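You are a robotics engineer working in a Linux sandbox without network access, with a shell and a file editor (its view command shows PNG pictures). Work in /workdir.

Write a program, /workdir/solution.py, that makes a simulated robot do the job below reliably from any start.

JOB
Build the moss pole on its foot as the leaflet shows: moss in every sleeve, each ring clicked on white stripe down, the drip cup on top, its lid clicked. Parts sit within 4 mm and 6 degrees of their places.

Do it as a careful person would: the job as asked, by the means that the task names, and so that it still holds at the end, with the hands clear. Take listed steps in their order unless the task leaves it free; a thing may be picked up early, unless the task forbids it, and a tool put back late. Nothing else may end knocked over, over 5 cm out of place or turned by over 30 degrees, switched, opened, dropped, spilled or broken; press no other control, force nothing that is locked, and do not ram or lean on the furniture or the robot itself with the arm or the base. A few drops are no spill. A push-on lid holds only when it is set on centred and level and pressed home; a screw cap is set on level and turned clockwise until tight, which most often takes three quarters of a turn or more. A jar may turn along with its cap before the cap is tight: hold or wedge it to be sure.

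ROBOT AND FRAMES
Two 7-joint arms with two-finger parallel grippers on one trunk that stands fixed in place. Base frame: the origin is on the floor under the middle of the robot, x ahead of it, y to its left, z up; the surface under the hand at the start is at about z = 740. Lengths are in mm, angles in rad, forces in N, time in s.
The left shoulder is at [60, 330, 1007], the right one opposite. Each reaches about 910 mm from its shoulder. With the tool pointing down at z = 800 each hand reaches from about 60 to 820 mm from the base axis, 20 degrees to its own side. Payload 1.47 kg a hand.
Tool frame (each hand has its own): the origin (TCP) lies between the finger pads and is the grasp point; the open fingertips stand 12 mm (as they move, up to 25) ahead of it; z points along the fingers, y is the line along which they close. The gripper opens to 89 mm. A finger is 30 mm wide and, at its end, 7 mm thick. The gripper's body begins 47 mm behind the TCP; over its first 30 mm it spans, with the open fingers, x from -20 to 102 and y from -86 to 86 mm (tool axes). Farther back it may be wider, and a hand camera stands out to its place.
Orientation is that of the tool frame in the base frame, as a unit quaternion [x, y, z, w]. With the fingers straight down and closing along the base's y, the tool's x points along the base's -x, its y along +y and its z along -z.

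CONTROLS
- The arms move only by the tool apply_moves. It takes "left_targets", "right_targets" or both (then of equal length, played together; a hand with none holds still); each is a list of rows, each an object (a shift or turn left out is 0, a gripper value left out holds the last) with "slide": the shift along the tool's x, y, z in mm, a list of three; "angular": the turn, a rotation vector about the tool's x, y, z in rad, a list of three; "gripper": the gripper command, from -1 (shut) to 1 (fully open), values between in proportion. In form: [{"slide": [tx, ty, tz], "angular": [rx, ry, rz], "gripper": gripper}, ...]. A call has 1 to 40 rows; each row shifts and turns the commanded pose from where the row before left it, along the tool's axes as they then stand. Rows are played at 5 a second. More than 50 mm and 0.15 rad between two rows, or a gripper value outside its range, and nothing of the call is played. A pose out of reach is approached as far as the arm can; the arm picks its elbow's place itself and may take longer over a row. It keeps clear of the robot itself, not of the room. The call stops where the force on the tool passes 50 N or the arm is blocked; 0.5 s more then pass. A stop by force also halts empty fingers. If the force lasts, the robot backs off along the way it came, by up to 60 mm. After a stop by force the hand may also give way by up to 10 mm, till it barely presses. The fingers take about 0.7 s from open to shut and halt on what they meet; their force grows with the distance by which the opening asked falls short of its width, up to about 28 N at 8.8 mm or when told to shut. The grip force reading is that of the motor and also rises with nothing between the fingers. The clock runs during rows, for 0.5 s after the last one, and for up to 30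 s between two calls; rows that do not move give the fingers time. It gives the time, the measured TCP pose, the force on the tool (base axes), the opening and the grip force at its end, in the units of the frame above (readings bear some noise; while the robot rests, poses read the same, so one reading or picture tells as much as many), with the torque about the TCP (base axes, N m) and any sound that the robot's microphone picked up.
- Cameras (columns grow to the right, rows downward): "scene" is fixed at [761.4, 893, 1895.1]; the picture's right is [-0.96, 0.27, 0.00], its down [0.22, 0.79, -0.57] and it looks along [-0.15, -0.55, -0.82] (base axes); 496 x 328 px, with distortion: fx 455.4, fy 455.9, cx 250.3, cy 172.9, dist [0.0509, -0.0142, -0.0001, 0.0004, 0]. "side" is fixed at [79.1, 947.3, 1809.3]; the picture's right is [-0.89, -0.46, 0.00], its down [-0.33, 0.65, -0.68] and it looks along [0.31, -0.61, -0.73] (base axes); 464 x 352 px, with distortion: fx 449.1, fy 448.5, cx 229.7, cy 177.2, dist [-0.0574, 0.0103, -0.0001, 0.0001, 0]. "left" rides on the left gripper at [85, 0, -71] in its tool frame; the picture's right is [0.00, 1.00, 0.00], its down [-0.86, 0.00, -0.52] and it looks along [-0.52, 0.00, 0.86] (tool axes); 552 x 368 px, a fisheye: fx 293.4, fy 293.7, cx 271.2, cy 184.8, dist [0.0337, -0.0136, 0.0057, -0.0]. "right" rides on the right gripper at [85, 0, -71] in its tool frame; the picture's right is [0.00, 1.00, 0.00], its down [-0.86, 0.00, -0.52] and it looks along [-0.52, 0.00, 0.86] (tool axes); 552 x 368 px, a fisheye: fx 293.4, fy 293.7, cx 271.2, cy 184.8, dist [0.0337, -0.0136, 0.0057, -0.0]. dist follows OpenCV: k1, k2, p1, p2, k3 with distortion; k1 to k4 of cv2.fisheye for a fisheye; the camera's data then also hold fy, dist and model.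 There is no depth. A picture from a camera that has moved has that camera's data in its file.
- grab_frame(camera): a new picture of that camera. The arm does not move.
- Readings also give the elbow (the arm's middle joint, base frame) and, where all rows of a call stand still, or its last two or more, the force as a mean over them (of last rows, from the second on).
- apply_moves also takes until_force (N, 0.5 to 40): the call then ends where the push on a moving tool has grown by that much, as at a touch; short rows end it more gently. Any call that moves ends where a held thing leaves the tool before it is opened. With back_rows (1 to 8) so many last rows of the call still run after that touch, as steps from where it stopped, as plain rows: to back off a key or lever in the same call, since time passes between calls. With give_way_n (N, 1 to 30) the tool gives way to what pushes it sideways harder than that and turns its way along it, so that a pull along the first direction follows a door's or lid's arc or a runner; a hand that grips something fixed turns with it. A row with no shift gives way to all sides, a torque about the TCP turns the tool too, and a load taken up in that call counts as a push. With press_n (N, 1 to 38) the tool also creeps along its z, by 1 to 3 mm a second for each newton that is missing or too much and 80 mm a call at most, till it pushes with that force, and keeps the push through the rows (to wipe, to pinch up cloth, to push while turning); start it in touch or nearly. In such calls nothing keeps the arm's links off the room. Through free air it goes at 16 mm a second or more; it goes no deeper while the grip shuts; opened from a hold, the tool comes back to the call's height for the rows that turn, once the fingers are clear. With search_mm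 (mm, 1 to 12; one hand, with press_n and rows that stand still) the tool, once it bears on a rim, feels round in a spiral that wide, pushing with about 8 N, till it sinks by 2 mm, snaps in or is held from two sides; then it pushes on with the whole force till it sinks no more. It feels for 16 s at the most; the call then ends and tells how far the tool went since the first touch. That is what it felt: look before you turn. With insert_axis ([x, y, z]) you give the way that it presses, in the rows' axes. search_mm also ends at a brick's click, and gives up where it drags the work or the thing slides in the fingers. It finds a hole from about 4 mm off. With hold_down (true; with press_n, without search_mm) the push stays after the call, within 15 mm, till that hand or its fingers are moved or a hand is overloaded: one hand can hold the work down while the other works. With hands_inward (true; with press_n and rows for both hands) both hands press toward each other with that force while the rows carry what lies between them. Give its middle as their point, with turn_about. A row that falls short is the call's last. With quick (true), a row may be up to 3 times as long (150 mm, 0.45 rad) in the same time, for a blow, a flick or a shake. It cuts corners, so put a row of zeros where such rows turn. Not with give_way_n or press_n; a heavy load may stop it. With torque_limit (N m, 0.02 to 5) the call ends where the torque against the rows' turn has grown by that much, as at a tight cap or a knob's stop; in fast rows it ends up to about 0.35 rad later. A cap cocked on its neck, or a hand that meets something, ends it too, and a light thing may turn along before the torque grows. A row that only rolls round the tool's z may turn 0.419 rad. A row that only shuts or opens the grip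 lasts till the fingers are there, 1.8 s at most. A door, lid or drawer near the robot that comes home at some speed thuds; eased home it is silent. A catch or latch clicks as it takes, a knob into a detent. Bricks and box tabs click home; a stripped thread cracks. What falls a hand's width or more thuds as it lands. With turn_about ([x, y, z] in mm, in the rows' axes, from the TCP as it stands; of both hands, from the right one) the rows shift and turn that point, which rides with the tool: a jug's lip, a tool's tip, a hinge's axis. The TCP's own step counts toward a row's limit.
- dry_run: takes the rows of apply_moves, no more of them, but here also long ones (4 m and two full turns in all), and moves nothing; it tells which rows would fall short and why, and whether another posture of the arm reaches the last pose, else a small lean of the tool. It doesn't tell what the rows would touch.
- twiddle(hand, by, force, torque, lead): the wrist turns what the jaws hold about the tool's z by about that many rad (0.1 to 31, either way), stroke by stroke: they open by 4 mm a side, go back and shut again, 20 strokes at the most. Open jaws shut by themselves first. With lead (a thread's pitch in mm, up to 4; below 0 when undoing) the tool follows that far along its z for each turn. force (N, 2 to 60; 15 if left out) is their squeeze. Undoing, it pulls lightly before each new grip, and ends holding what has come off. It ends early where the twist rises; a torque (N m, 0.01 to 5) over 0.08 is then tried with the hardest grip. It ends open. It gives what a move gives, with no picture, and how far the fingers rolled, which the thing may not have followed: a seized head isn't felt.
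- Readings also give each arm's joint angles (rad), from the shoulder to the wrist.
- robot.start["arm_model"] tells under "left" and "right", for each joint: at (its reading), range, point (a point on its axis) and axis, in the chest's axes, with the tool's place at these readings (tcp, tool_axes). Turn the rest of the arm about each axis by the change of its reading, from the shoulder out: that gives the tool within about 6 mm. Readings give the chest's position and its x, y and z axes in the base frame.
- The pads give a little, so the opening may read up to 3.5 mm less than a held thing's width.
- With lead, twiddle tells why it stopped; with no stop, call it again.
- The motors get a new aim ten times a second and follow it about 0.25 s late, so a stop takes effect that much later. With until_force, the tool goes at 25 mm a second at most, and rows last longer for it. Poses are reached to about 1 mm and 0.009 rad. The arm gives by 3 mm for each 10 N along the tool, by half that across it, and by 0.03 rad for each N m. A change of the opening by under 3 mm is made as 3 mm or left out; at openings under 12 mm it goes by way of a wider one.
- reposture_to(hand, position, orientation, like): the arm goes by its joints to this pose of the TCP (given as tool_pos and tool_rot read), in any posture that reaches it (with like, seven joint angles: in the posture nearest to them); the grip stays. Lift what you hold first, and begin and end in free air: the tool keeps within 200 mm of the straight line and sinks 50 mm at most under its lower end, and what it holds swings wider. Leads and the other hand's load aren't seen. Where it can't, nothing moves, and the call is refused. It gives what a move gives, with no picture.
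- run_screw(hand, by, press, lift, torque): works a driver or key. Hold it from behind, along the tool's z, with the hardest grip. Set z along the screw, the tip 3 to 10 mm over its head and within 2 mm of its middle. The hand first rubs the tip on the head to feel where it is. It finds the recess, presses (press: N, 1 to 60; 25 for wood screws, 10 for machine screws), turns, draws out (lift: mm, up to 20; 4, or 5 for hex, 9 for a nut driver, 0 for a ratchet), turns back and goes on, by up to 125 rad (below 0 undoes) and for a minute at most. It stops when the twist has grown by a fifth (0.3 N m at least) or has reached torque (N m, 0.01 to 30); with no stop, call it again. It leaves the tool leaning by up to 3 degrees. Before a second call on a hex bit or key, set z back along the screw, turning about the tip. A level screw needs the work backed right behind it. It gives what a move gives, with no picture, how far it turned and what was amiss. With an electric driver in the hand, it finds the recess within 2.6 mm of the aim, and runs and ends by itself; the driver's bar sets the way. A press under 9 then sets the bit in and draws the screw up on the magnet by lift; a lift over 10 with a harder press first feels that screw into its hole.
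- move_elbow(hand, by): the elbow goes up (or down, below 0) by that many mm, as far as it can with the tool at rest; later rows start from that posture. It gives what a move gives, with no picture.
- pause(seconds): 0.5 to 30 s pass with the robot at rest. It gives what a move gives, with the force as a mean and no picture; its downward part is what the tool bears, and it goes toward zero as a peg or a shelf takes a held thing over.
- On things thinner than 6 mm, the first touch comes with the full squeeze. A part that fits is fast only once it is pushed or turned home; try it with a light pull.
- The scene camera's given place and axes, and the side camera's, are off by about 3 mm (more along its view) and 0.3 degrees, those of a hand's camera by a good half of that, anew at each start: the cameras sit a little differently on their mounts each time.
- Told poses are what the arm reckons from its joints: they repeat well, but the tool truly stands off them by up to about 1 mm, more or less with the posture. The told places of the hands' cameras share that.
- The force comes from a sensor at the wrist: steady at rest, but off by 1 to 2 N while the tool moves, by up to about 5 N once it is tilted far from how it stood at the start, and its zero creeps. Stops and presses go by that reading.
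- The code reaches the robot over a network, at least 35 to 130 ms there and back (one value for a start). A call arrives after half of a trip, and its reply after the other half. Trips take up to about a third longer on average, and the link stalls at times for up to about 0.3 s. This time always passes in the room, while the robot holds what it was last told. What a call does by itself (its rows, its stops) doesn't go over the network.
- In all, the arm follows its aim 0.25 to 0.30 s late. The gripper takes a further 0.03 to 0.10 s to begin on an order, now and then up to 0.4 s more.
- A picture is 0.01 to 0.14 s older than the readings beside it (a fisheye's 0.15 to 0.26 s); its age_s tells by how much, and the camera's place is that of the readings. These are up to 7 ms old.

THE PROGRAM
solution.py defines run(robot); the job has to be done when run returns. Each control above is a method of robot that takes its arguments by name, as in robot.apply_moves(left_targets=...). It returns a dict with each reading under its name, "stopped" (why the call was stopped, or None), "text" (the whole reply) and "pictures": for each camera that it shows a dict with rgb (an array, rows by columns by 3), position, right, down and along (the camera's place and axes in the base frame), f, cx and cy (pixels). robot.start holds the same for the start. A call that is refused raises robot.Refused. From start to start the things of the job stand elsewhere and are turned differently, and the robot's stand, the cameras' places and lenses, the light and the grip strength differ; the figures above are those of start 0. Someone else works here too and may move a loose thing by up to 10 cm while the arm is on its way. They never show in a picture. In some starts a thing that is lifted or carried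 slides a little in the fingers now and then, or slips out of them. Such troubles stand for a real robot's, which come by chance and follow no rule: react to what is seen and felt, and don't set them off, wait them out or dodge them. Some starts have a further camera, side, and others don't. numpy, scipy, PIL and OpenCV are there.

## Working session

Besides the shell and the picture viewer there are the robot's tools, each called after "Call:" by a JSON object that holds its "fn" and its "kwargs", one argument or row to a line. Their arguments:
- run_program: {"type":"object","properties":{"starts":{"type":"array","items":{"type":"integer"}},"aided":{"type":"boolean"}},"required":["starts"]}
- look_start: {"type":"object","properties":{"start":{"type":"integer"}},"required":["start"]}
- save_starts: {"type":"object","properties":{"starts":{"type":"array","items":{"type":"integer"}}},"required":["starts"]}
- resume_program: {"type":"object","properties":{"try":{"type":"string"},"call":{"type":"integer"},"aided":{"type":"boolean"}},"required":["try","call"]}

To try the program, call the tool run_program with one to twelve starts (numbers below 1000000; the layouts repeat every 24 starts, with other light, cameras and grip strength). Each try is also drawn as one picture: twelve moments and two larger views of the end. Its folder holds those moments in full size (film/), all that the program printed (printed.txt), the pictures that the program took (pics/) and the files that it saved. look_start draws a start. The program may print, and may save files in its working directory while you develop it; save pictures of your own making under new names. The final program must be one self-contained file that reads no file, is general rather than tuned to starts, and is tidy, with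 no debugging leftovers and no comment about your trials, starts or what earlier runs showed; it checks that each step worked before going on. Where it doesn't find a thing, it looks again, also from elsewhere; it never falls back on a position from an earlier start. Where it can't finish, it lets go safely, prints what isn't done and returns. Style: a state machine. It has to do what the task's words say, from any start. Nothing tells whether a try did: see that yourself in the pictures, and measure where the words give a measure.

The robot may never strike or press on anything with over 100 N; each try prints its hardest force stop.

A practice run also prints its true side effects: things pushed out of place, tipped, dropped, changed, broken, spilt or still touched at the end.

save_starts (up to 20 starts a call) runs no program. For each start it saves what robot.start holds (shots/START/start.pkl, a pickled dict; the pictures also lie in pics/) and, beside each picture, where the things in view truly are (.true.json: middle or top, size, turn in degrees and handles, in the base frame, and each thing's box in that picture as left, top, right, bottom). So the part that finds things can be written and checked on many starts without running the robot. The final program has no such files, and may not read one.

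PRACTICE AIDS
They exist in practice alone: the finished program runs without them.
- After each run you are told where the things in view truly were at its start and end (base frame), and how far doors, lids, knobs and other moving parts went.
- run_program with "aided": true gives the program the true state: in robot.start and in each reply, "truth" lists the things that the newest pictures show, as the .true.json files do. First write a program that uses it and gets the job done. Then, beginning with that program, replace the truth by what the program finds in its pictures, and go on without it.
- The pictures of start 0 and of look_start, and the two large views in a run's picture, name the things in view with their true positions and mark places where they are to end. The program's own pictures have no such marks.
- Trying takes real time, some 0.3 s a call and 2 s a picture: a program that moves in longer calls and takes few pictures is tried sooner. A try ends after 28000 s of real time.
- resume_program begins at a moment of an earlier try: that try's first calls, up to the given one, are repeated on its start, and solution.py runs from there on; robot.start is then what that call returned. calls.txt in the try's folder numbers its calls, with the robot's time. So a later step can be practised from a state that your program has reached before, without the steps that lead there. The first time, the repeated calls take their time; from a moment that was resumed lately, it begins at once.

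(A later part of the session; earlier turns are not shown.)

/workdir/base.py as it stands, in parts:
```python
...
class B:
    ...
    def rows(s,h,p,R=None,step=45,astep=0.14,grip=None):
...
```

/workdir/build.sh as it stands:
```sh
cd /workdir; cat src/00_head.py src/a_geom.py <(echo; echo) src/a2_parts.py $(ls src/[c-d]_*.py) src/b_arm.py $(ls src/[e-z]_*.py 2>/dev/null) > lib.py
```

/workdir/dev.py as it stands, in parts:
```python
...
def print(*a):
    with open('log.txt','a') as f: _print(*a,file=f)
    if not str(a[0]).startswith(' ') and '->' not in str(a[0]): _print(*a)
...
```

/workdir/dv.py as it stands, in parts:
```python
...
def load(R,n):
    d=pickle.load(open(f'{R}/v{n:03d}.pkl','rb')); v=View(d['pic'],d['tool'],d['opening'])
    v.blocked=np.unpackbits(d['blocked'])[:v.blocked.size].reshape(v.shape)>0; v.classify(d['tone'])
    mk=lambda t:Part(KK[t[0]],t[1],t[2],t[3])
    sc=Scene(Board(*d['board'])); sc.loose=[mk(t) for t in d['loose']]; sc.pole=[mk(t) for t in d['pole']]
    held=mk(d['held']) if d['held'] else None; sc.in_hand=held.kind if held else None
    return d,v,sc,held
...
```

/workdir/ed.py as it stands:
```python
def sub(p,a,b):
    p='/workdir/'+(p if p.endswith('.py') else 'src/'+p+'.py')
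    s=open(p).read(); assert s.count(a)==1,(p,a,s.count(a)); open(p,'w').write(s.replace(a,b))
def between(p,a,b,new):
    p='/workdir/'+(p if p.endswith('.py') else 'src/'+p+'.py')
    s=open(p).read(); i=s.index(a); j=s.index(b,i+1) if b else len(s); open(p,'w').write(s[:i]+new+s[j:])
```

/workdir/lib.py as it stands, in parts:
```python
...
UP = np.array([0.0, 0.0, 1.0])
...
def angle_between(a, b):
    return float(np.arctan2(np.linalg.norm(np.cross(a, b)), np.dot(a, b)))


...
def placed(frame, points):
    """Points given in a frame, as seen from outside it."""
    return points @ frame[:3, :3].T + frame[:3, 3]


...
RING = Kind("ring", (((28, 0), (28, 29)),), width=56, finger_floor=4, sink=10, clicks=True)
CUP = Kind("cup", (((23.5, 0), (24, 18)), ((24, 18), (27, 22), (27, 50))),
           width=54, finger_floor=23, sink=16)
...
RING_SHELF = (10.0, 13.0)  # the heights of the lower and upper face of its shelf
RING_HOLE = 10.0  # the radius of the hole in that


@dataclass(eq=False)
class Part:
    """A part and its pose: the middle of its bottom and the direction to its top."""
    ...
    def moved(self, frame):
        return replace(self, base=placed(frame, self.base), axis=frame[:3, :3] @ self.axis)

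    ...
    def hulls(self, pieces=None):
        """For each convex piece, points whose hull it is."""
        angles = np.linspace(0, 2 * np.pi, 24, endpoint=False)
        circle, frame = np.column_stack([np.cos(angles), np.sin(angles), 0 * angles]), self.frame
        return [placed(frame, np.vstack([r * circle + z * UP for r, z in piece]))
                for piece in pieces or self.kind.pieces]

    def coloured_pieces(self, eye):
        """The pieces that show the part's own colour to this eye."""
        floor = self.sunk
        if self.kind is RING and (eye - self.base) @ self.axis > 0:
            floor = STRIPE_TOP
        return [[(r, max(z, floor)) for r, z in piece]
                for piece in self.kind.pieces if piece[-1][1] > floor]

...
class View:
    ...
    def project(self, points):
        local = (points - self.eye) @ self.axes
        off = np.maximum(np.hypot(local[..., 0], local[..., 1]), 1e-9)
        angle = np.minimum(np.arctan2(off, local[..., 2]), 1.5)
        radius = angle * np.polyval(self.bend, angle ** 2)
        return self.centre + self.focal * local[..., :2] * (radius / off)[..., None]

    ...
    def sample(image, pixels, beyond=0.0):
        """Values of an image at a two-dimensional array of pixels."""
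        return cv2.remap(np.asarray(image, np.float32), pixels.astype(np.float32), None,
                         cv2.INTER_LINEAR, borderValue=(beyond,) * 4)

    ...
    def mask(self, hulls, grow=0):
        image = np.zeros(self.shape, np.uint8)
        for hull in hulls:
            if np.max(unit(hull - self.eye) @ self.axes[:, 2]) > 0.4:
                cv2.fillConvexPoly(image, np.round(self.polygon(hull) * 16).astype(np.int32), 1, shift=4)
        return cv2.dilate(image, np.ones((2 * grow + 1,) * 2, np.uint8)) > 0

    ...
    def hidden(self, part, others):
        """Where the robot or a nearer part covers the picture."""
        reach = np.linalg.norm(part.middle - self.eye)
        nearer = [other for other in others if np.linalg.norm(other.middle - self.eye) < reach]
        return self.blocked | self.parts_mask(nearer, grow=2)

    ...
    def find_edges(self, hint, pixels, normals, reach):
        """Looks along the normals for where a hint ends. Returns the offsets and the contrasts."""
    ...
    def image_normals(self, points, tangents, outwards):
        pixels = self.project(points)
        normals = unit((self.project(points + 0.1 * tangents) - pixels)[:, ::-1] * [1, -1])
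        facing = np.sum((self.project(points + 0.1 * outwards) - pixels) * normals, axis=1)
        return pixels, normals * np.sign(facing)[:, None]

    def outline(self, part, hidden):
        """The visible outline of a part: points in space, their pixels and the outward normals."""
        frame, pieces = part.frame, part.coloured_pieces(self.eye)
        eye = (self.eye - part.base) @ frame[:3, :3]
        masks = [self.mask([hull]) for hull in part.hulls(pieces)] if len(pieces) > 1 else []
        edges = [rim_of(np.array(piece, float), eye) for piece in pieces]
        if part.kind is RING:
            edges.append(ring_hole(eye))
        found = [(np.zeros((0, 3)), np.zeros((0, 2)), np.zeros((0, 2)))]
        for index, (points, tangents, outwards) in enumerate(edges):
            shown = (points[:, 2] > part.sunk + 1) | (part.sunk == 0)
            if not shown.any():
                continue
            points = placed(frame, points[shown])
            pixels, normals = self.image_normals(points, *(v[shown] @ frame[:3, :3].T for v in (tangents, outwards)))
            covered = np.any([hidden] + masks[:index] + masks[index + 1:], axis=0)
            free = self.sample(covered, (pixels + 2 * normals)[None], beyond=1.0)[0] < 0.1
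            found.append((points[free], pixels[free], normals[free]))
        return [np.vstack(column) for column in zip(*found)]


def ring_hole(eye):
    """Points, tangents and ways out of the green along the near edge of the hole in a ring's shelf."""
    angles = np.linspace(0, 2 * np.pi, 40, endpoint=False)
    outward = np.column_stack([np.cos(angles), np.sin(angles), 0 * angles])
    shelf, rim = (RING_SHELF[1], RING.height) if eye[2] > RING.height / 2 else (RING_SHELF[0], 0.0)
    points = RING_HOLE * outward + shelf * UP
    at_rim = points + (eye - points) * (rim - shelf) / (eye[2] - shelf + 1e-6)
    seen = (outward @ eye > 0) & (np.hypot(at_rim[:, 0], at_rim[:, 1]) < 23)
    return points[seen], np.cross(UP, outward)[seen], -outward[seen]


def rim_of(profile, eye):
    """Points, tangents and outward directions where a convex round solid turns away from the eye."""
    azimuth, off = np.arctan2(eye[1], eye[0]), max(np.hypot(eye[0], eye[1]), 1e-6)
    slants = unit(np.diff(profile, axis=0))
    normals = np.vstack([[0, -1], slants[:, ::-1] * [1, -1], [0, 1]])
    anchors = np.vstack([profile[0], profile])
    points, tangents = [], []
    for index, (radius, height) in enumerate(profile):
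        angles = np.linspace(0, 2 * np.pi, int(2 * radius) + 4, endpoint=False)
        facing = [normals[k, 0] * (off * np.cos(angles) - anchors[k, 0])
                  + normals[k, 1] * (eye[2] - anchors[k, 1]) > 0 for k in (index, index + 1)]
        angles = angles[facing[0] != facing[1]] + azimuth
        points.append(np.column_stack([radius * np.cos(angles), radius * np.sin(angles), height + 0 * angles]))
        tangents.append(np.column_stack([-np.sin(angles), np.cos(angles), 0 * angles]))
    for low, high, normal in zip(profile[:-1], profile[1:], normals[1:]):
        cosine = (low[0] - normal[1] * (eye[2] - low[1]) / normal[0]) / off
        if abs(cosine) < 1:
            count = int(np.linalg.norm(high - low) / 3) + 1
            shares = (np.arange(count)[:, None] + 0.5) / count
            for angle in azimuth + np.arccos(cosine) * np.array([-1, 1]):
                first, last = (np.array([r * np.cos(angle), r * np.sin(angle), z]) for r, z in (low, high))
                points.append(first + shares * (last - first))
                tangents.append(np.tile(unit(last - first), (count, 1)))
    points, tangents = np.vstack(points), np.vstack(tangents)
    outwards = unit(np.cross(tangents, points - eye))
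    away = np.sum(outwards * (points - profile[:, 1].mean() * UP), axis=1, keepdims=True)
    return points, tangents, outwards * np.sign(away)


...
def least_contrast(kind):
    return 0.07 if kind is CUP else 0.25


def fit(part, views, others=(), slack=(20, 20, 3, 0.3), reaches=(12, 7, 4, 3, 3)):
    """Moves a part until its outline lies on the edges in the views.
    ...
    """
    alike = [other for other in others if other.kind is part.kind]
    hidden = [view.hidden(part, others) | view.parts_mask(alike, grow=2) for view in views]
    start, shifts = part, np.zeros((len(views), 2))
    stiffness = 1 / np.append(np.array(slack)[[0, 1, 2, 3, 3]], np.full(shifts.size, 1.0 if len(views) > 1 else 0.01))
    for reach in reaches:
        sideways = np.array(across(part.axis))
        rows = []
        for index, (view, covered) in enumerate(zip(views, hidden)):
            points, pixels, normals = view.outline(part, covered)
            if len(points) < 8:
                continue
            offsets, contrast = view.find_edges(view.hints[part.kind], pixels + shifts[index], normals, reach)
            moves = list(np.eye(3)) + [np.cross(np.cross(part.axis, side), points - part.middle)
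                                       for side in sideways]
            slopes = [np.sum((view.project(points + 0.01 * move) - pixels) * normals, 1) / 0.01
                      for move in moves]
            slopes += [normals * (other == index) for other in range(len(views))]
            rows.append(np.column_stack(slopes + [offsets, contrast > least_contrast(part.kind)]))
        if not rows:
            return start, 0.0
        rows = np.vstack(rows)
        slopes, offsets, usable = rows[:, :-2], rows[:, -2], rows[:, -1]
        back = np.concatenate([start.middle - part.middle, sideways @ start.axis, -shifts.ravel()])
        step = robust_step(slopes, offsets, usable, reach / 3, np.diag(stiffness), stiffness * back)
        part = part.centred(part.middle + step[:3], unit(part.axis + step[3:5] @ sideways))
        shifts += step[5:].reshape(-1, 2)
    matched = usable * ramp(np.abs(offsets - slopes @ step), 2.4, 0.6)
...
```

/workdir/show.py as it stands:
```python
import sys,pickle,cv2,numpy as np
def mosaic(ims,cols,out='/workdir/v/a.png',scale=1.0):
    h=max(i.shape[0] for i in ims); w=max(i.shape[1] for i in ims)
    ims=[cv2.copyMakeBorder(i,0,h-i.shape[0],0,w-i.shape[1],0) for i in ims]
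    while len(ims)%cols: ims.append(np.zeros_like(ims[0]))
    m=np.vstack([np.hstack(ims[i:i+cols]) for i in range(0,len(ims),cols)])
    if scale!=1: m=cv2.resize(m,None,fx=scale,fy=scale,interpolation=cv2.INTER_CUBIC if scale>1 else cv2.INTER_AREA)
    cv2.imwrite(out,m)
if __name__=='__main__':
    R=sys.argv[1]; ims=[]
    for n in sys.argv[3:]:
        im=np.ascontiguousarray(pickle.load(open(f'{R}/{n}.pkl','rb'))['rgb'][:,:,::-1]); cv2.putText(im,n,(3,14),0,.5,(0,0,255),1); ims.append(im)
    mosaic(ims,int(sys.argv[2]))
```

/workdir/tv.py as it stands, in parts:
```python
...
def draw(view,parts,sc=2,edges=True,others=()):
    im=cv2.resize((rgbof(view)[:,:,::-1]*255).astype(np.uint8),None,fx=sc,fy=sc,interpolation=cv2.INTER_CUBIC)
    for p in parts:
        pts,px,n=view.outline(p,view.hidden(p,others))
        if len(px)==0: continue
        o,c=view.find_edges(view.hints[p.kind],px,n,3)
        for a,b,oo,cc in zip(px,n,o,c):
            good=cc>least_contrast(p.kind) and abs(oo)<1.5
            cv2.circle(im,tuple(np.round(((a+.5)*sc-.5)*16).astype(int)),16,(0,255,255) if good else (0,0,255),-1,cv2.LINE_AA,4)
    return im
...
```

View /workdir/v/a.png

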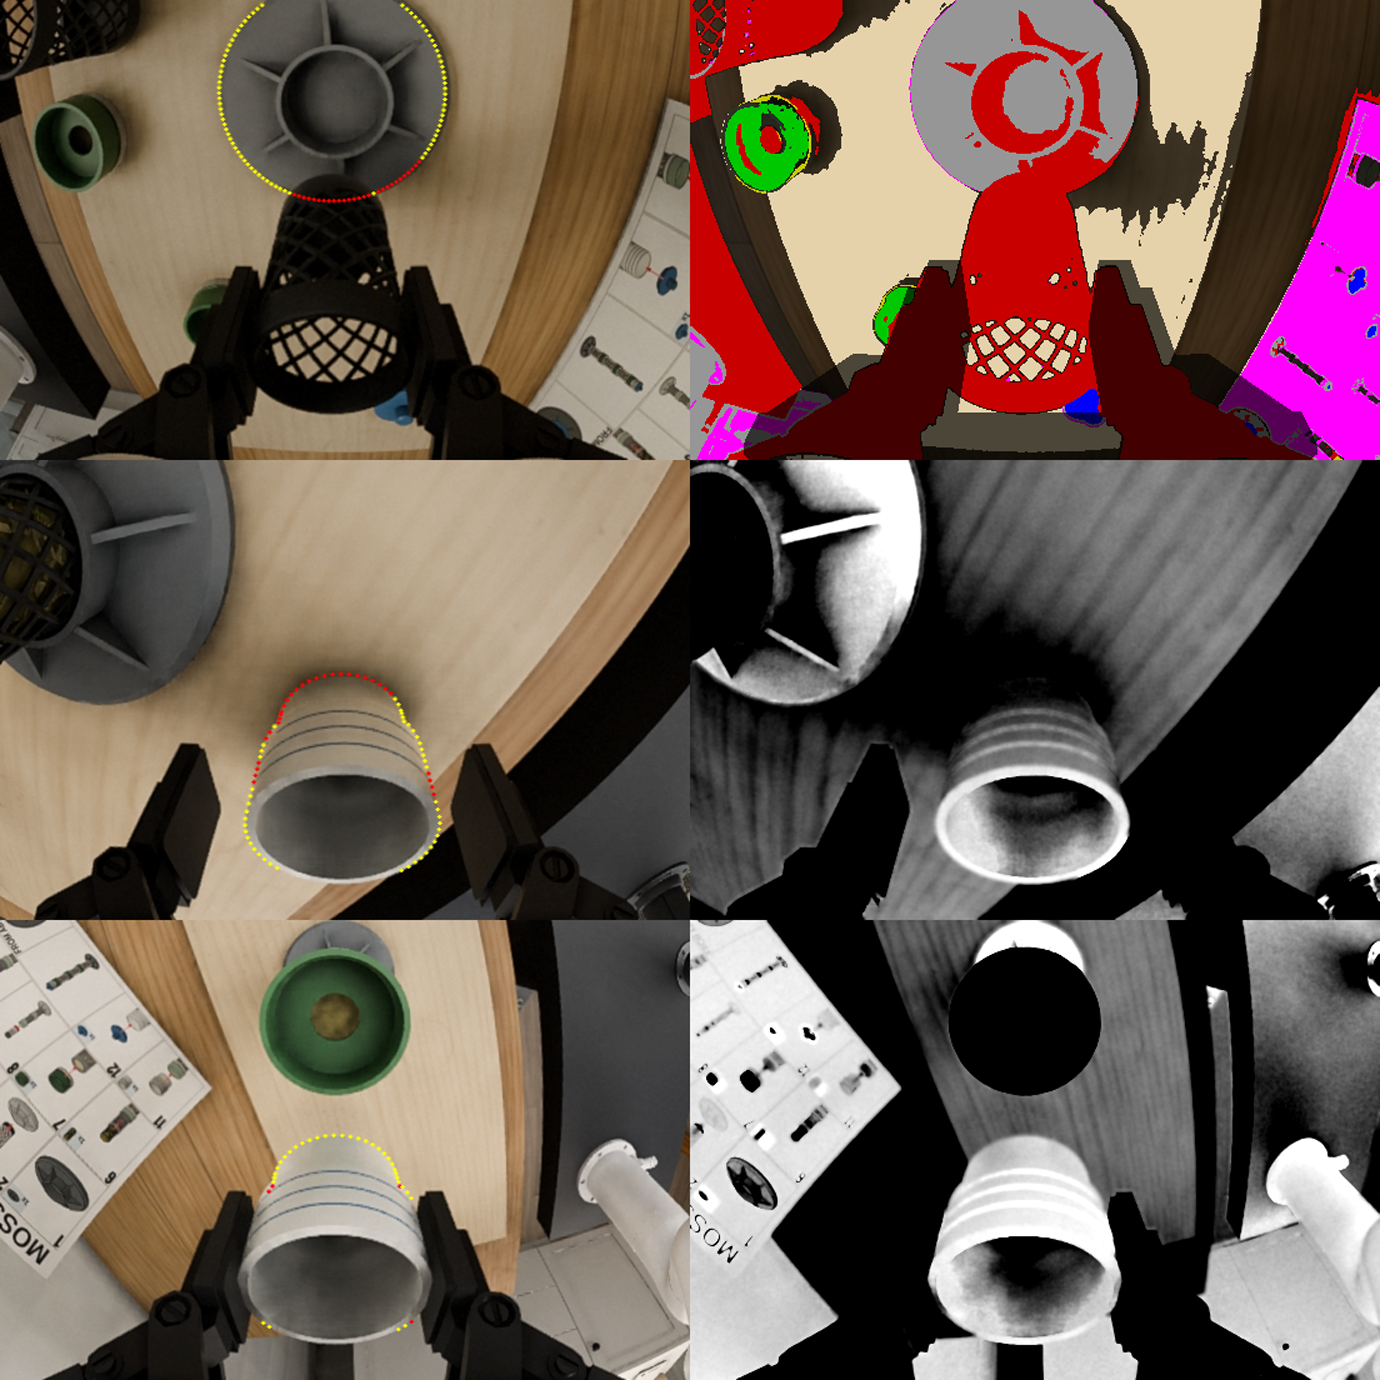

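```bash
cd /workdir && python - <<'E'
from ed import *
between('c_vision','    def outline(self','def rim_of','''    def outline(self, part, hidden):
        """The visible edges of a part, in groups: points, pixels, outward normals and their hint."""
        frame, pieces = part.frame, part.coloured_pieces(self.eye)
        eye = (self.eye - part.base) @ frame[:3, :3]
        masks = [self.mask([hull]) for hull in part.hulls(pieces)] if len(pieces) > 1 else []
        edges = [(rim_of(np.array(piece, float), eye), self.hints[part.kind], masks[:index] + masks[index + 1:])
                 for index, piece in enumerate(pieces)]
        if part.kind is RING:
            edges.append((ring_hole(eye), self.hints[RING], []))
        if part.kind is CUP and eye[2] > CUP.height + 10:
            edges.append((hole_edge(CUP_MOUTH, CUP.height), self.tones[..., 2] / 3, []))
        for (points, tangents, outwards), hint, own in edges:
            shown = (points[:, 2] > part.sunk + 1) | (part.sunk == 0)
            if shown.any():
                points = placed(frame, points[shown])
                pixels, normals = self.image_normals(points, *(v[shown] @ frame[:3, :3].T for v in (tangents, outwards)))
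                covered = np.any([hidden] + own, axis=0)
                free = self.sample(covered, (pixels + 2 * normals)[None], beyond=1.0)[0] < 0.1
                if free.sum() > 2:
                    yield points[free], pixels[free], normals[free], hint


def hole_edge(radius, height):
    """Points, tangents and inward directions along the edge of a round hole."""
    angles = np.linspace(0, 2 * np.pi, 44, endpoint=False)
    outward = np.column_stack([np.cos(angles), np.sin(angles), 0 * angles])
    return np.array([radius * outward + height * UP, np.cross(UP, outward), -outward])


def ring_hole(eye):
    """The near edge of the hole in a ring's shelf, as far as the ring's wall lets it be seen."""
    shelf, rim = (RING_SHELF[1], RING.height) if eye[2] > RING.height / 2 else (RING_SHELF[0], 0.0)
    points, _, inward = edge = hole_edge(RING_HOLE, shelf)
    at_rim = points + (eye - points) * (rim - shelf) / (eye[2] - shelf + 1e-6)
    return edge[:, (inward @ eye < 0) & (np.hypot(at_rim[:, 0], at_rim[:, 1]) < 23)]


''')
between('c_vision','        for index, (view, covered) in enumerate(zip(views, hidden)):','        if not rows:','''        for index, (view, covered) in enumerate(zip(views, hidden)):
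            for points, pixels, normals, hint in view.outline(part, covered):
                offsets, contrast = view.find_edges(hint, pixels + shifts[index], normals, reach)
                moves = list(np.eye(3)) + [np.cross(np.cross(part.axis, side), points - part.middle)
                                           for side in sideways]
                slopes = [np.sum((view.project(points + 0.01 * move) - pixels) * normals, 1) / 0.01
                          for move in moves]
                slopes += [normals * (other == index) for other in range(len(views))]
                rows.append(np.column_stack(slopes + [offsets, contrast > least_contrast(part.kind)]))
''')
sub('a2_parts',"RING_HOLE = 10.0  # the radius of the hole in that\n","RING_HOLE = 10.0  # the radius of the hole in that\nCUP_MOUTH = 24.0  # the inner radius of the cup's rim\n")
between('tv.py','    for p in parts:\n        pts','        for a,b,oo,cc','''    for p,(pts,px,n,hint) in ((p,e) for p in parts for e in view.outline(p,view.hidden(p,others))):
        o,c=view.find_edges(hint,px,n,3)
''')
E
bash build.sh; cat > t_x.py <<'E'
from dv import *
import lib
ims=[]; cases=[]
for R in sorted(glob.glob('runs/012_*')):
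    for l in open(R+'/log.txt'):
        if ' grasp->CARRY' in l and ' cup[' in l:
            n=int(l.split()[1][1:]); cases+=[(R,n),(R,n+1)]
for R,n in cases:
    d,v,sc,held=load(R,n); t=[t for t in d['truth'] if 'cup' in t['name']][0]
    ax=held.moved(d['tool']).axis if held else UP
    p=Part(CUP,np.array(t['centre'])-25*ax,ax); out=[]
    for m in (23.5,24,24.5,25):
        lib.CUP_MOUTH=m; r,q=fit(p,[v],slack=(5,5,5,.1)); out.append(f"{(r.middle-p.middle).round(1)} {np.degrees(angle_between(r.axis,ax)):.1f} q{q:.2f}")
    print(R[9:],n,d['hand'][0],' | '.join(out))
    lib.CUP_MOUTH=24.5; r,q=fit(p,[v],slack=(5,5,5,.1)); ims.append(draw(v,[r],sc=1)[140:,160:400])
mosaic(ims,6)
E
python t_x.py
```

```text
start10 43 l [-0.3 -0.   0.5] 1.0 q0.69 | [-0.3 -0.1  0.4] 0.2 q0.76 | [-0.5 -0.1  0.1] 0.7 q0.76 | [-0.4 -0.1  0.1] 1.5 q0.67
start10 44 l [-0.7  0.1  1.1] 2.3 q0.91 | [-1.   0.   0.7] 1.6 q0.93 | [-1.3 -0.1  0.4] 1.0 q0.91 | [-1.7 -0.3 -0. ] 0.4 q0.89
start2 42 r [-0.1  2.1 -1.8] 1.1 q0.89 | [-0.1  2.  -1.9] 0.4 q0.92 | [-0.   1.9 -2.1] 0.3 q0.91 | [-0.   1.8 -2. ] 0.8 q0.82
start2 43 r [-1.   1.5 -1.8] 0.8 q0.91 | [-0.8  1.3 -2.1] 0.1 q0.96 | [-0.7  1.  -2.4] 0.6 q0.95 | [-0.8  0.7 -2.5] 1.1 q0.90
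start4 50 l [-1.9 -0.1  1.1] 1.2 q0.82 | [-2.  -0.1  1. ] 0.3 q0.92 | [-2.  -0.1  0.7] 0.7 q0.88 | [-2.  -0.1  0.8] 1.4 q0.73
start4 51 l [1.3 0.7 1.1] 1.1 q0.87 | [1.4 0.9 0.9] 0.5 q0.91 | [1.5 1.1 0.5] 0.4 q0.91 | [1.6 1.3 0.4] 1.0 q0.84
start5 42 r [ 0.7 -2.1 -2.1] 1.1 q0.88 | [ 0.7 -2.1 -2.2] 0.4 q0.91 | [ 0.8 -2.1 -2.2] 0.5 q0.87 | [ 0.8 -2.  -2.1] 1.1 q0.78
start5 43 r [ 2.3  0.5 -1. ] 0.3 q0.81 | [ 2.7  0.4 -1.4] 0.8 q0.84 | [ 3.   0.4 -1.7] 1.4 q0.84 | [ 3.2  0.2 -1.8] 2.0 q0.82
start6 43 l [-1.9  2.5  0.8] 1.2 q0.65 | [-1.7  2.6  0.7] 0.3 q0.67 | [-1.8  2.5  0.5] 0.7 q0.66 | [-1.7  2.6  0.6] 1.5 q0.60
start6 44 l [1.2 1.8 0.5] 1.6 q0.92 | [0.9 1.8 0.1] 0.8 q0.94 | [ 0.6  1.8 -0.2] 0.3 q0.96 | [ 0.3  1.8 -0.6] 0.7 q0.91
start7 42 l [ 2.6 -1.7  3.7] 1.3 q0.67 | [ 2.7 -1.7  3.6] 0.5 q0.73 | [ 2.6 -1.6  3.4] 0.4 q0.72 | [ 1.4 -0.5  2.4] 0.5 q0.56
start7 43 l [ 2.1 -1.8  3.3] 1.4 q0.83 | [ 2.3 -1.4  2.8] 0.7 q0.83 | [ 2.3 -1.   2.4] 0.4 q0.81 | [ 2.4 -0.5  1.9] 0.9 q0.78
start7 47 l [ 0.8 -1.9  2.3] 1.4 q0.81 | [ 0.8 -2.   2.3] 0.8 q0.85 | [ 0.8 -2.   2.2] 0.2 q0.85 | [ 0.8 -2.1  2.2] 1.0 q0.77
start7 48 l [ 2.2 -1.9  2.3] 0.9 q0.88 | [ 2.2 -1.6  1.9] 0.2 q0.87 | [ 2.2 -1.1  1.5] 0.5 q0.85 | [ 2.2 -0.7  1. ] 1.2 q0.82
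start8 42 r [1.  0.  1.1] 1.4 q0.61 | [ 1.2 -0.2  1.1] 0.4 q0.63 | [ 1.2 -0.2  1. ] 0.6 q0.62 | [ 1.3 -0.4  1.1] 1.3 q0.57
start8 43 r [1.7 0.2 1.2] 2.0 q0.85 | [1.6 0.5 0.9] 1.3 q0.89 | [1.4 0.7 0.5] 0.6 q0.88 | [0.9 1.  0. ] 0.4 q0.83
start9 46 r [-1.7 -0.1  1.3] 1.4 q0.83 | [-1.8  0.   1.1] 0.7 q0.88 | [-2.1  0.2  0.7] 0.1 q0.86 | [-2.8  0.4  0.2] 0.5 q0.74
start9 47 r [-1.6 -1.3  1.2] 0.7 q0.90 | [-1.9 -1.   0.8] 0.4 q0.92 | [-2.2 -0.9  0.4] 0.8 q0.93 | [-2.5 -0.6  0. ] 1.5 q0.90
```

View /workdir/v/a.png

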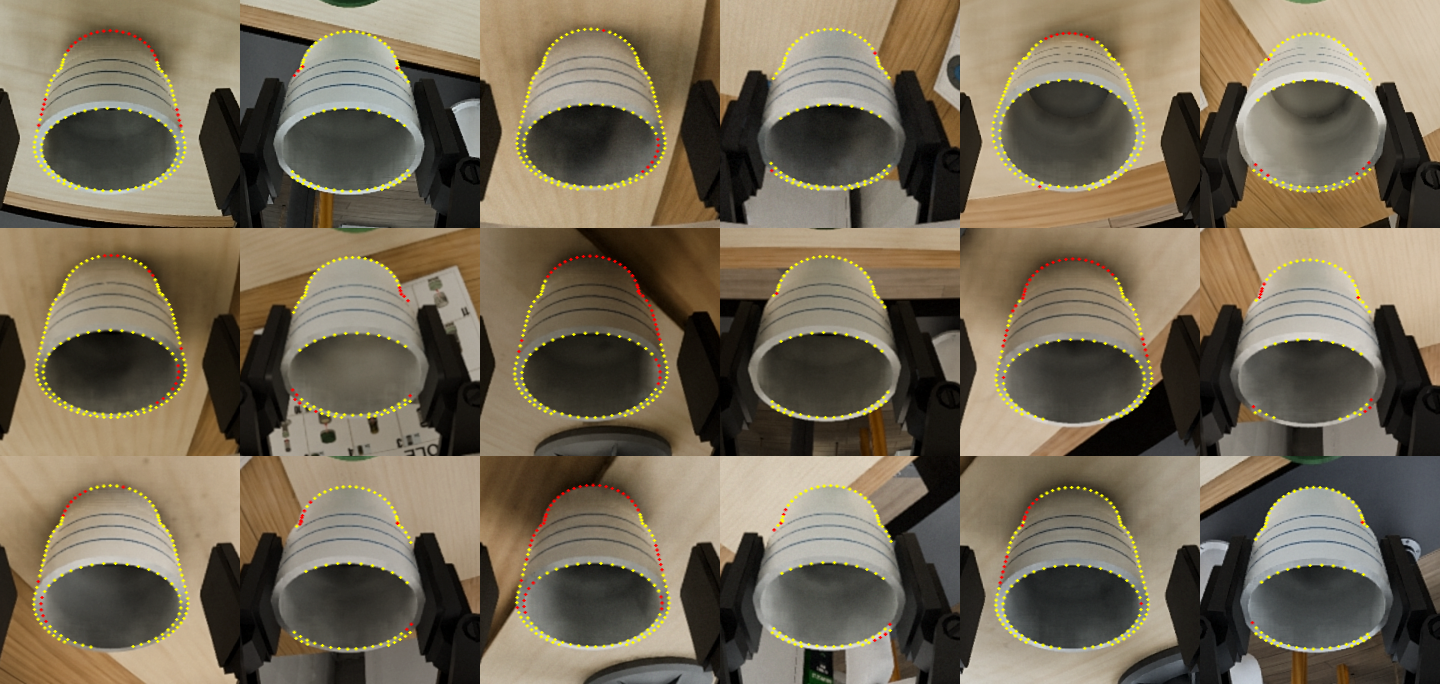

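```bash
cd /workdir; ls; wc -l src/*; cat build.sh mk.sh
```

```text
base.py
build.sh
colstat.py
dev.py
dv.py
ed.py
exp.py
hdr.py
lay.py
lg.sh
lib.py
lib0.py
mk.sh
pics
rect.py
runs
shots
show.py
slides.py
solution.py
src
start0
t_balls.py
t_bias.py
t_close.py
t_cup.py
t_det.py
t_ik.py
t_moss.py
t_plan.py
t_ring.py
t_s3.py
t_survey.py
t_tone.py
t_x.py
tv.py
v
   24 src/00_head.py
  153 src/a2_parts.py
   54 src/a_geom.py
   89 src/b_arm.py
  299 src/c_vision.py
  244 src/d_scene.py
   82 src/e_hand.py
  333 src/f_plan.py
  370 src/g_build.py
 1648 total
cd /workdir; cat src/00_head.py src/a_geom.py <(echo; echo) src/a2_parts.py $(ls src/[c-d]_*.py) src/b_arm.py $(ls src/[e-z]_*.py 2>/dev/null) > lib.py
cd /workdir; bash build.sh; if [ "$1" = final ]; then cp lib.py solution.py; else cat lib.py dev.py > solution.py; fi; python -c "import solution" && wc -l solution.py
```

```bash
cd /workdir; cat src/00_head* src/a_geom* src/a2_parts*
```

```text
"""Builds the moss pole on its foot: three times sleeve, moss and ring, then the cup and its lid.

The hand cameras find the parts by their colours and outlines. A model of the arms chooses a hand,
a grasp and a way that keep clear of everything else. A state machine takes each part through
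fetching, aiming, seating and checking, and goes back a step wherever a check fails.
Lengths are in mm, angles in rad, forces in N.
"""

from dataclasses import dataclass, field, replace
from enum import Enum, auto
from itertools import islice, product

import cv2
import numpy as np
from scipy.spatial.transform import Rotation

HANDS = ("left", "right")
TABLE_Z = 740.0
BOARD_Z = 749.0
BOARD_SIZE = (320.0, 840.0)
FULL_OPENING = 89.0
LEVER = 250.0  # mm of error that count as much as one rad


# --------------------------------------------------------------------------------------------
# Geometry
# --------------------------------------------------------------------------------------------

UP = np.array([0.0, 0.0, 1.0])


def unit(v):
    v = np.asarray(v, float)
    return v / np.maximum(np.linalg.norm(v, axis=-1, keepdims=True), 1e-12)


def turn(axis, angle):
    """The rotation matrix for a turn about a unit axis."""
    return Rotation.from_rotvec(np.asarray(axis, float) * angle).as_matrix()


def turn_onto(a, b):
    """The smallest rotation that takes the direction a to the direction b."""
    normal = np.cross(a, b)
    if np.linalg.norm(normal) < 1e-9:
        normal = across(a)[0]
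    return turn(unit(normal), angle_between(a, b))


def angle_between(a, b):
    return float(np.arctan2(np.linalg.norm(np.cross(a, b)), np.dot(a, b)))


def across(axis):
    """Two unit vectors square to an axis and to each other."""
    first = unit(np.cross(axis, [0.0, 1.0, 0.0] if abs(axis[1]) < 0.9 else [1.0, 0.0, 0.0]))
    return first, np.cross(axis, first)


def pose(position, axes=np.eye(3)):
    """A 4 x 4 pose."""
    result = np.eye(4)
    result[:3, :3], result[:3, 3] = axes, position
    return result


def shifted(tool, shift):
    return pose(tool[:3, 3] + shift, tool[:3, :3])


def placed(frame, points):
    """Points given in a frame, as seen from outside it."""
    return points @ frame[:3, :3].T + frame[:3, 3]


def pointing_down(yaw=0.0, pitch=0.0):
    """Tool axes with the fingers down; the camera looks along the yaw, farther with more pitch."""
    return turn(UP, yaw) @ turn([0, -1, 0], pitch) @ np.diag([-1.0, 1.0, -1.0])
# --------------------------------------------------------------------------------------------
# The kit
# --------------------------------------------------------------------------------------------

@dataclass(frozen=True)
class Kind:
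    """A round part of the kit. Heights count from its bottom."""

    name: str
    pieces: tuple  # convex solids of revolution, each a list of (radius, height)
    width: float = 0.0  # across the place where it is held
    finger_floor: float = 0.0  # the fingers stay above this when it goes onto the pole
    sink: float = 0.0  # how far its bottom goes below the rim that takes it
    drop: float = 0.0  # it is let go so far above its place
    clicks: bool = False

    @property
    def radius(self):
        return max(r for piece in self.pieces for r, _ in piece)

    @property
    def height(self):
        return max(z for piece in self.pieces for _, z in piece)

    @property
    def waist(self):
        """Where it is held from the side."""
        return (self.pieces[-1][0][1] + self.height) / 2


FOOT = Kind("foot", (((62, 0), (62, 9)), ((28, 9), (28, 28))))
SLEEVE = Kind("sleeve", (((24, 0), (24, 85)),), width=48, finger_floor=55, sink=16)
MOSS = Kind("moss", (((17, 0), (20.4, 5.5), (20.4, 73.5), (17, 79)),), width=40, finger_floor=57, sink=82, drop=29)
RING = Kind("ring", (((28, 0), (28, 29)),), width=56, finger_floor=4, sink=10, clicks=True)
CUP = Kind("cup", (((23.5, 0), (24, 18)), ((24, 18), (27, 22), (27, 50))),
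           width=54, finger_floor=23, sink=16)
LID = Kind("lid", (((23, 0), (23, 7)), ((28, 7), (28, 10), (9, 14)), ((9, 14), (9, 27))),
           width=18, finger_floor=15, sink=7, clicks=True)
STEPS = (SLEEVE, MOSS, RING) * 3 + (CUP, LID)
STRIPE_TOP = 8.0  # a ring is white up to here
RING_SHELF = (10.0, 13.0)  # the heights of the lower and upper face of its shelf
RING_HOLE = 10.0  # the radius of the hole in that
CUP_MOUTH = 24.0  # the inner radius of the cup's rim


@dataclass(eq=False)
class Part:
    """A part and its pose: the middle of its bottom and the direction to its top."""

    kind: Kind
    base: np.ndarray
    axis: np.ndarray = field(default_factory=UP.copy)
    sunk: float = 0.0  # so much of it is hidden in the part below

    @property
    def frame(self):
        return pose(self.base, np.column_stack([*across(self.axis), self.axis]))

    @property
    def middle(self):
        return self.at(self.kind.height / 2)

    @property
    def top(self):
        return self.at(self.kind.height)

    @property
    def lean(self):
        return angle_between(self.axis, UP)

    @property
    def lowest(self):
        """The height of its lowest point."""
        return min(self.at(z)[2] - r * np.sin(self.lean) for piece in self.kind.pieces for r, z in piece)

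    def at(self, height):
        return self.base + height * self.axis

    def centred(self, middle, axis):
        """The same part with its middle and axis elsewhere."""
        return replace(self, base=middle - axis * self.kind.height / 2, axis=axis)

    def moved(self, frame):
        return replace(self, base=placed(frame, self.base), axis=frame[:3, :3] @ self.axis)

    def flipped(self):
        return self.centred(self.middle, -self.axis)

    def resting(self, level):
        """The same part, raised or lowered until it touches that level."""
        return replace(self, base=self.base + (level - self.lowest) * UP)

    def hulls(self, pieces=None):
        """For each convex piece, points whose hull it is."""
        angles = np.linspace(0, 2 * np.pi, 24, endpoint=False)
        circle, frame = np.column_stack([np.cos(angles), np.sin(angles), 0 * angles]), self.frame
        return [placed(frame, np.vstack([r * circle + z * UP for r, z in piece]))
                for piece in pieces or self.kind.pieces]

    def coloured_pieces(self, eye):
        """The pieces that show the part's own colour to this eye."""
        floor = self.sunk
        if self.kind is RING and (eye - self.base) @ self.axis > 0:
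            floor = STRIPE_TOP
        return [[(r, max(z, floor)) for r, z in piece]
                for piece in self.kind.pieces if piece[-1][1] > floor]

    def distance(self, points):
        """How far points are from the part, which counts as solid."""
        along = (points - self.base) @ self.axis
        off = np.sqrt(np.maximum(np.sum((points - self.base) ** 2, -1) - along ** 2, 0))
        nearest = np.inf
        for piece in self.kind.pieces:
            side = off - max(r for r, _ in piece)
            end = np.maximum(piece[0][1] - along, along - piece[-1][1])
            outside = np.hypot(np.maximum(side, 0), np.maximum(end, 0))
            nearest = np.minimum(nearest, outside + np.minimum(np.maximum(side, end), 0))
        return nearest


def fingertip(opening):
    """How far the fingertips stand ahead of the TCP; they swing forward as they close."""
    return np.sqrt(55.0 ** 2 - (opening / 2 - 9.0) ** 2) - 30.5


@dataclass
class Board:
    """The kit board: its middle and the directions across it (away from the robot) and along it."""

    middle: np.ndarray
    axes: np.ndarray

    def excess(self, points):
        """How far points are past its edges, across it and along it; negative over the board."""
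        return np.abs((points[..., :2] - self.middle) @ self.axes) - np.array(BOARD_SIZE) / 2

    def outside(self, points):
        return self.excess(points).max(-1)

    def outward(self, point):
        """The way out over the edge that is nearest to a point."""
        axis = self.axes[:, np.argmax(self.excess(point))]
        return np.append(axis * np.sign((point[:2] - self.middle) @ axis), 0.0)

    def beyond(self, points):
        """How far points are past its far edge, where the leaflet stands."""
        return (points[..., :2] - self.middle) @ self.axes[:, 0] - BOARD_SIZE[0] / 2

    def level(self, points):
        """The height of whatever is under the points, board or table."""
        return np.where(self.outside(points) < 0, BOARD_Z, TABLE_Z)
```

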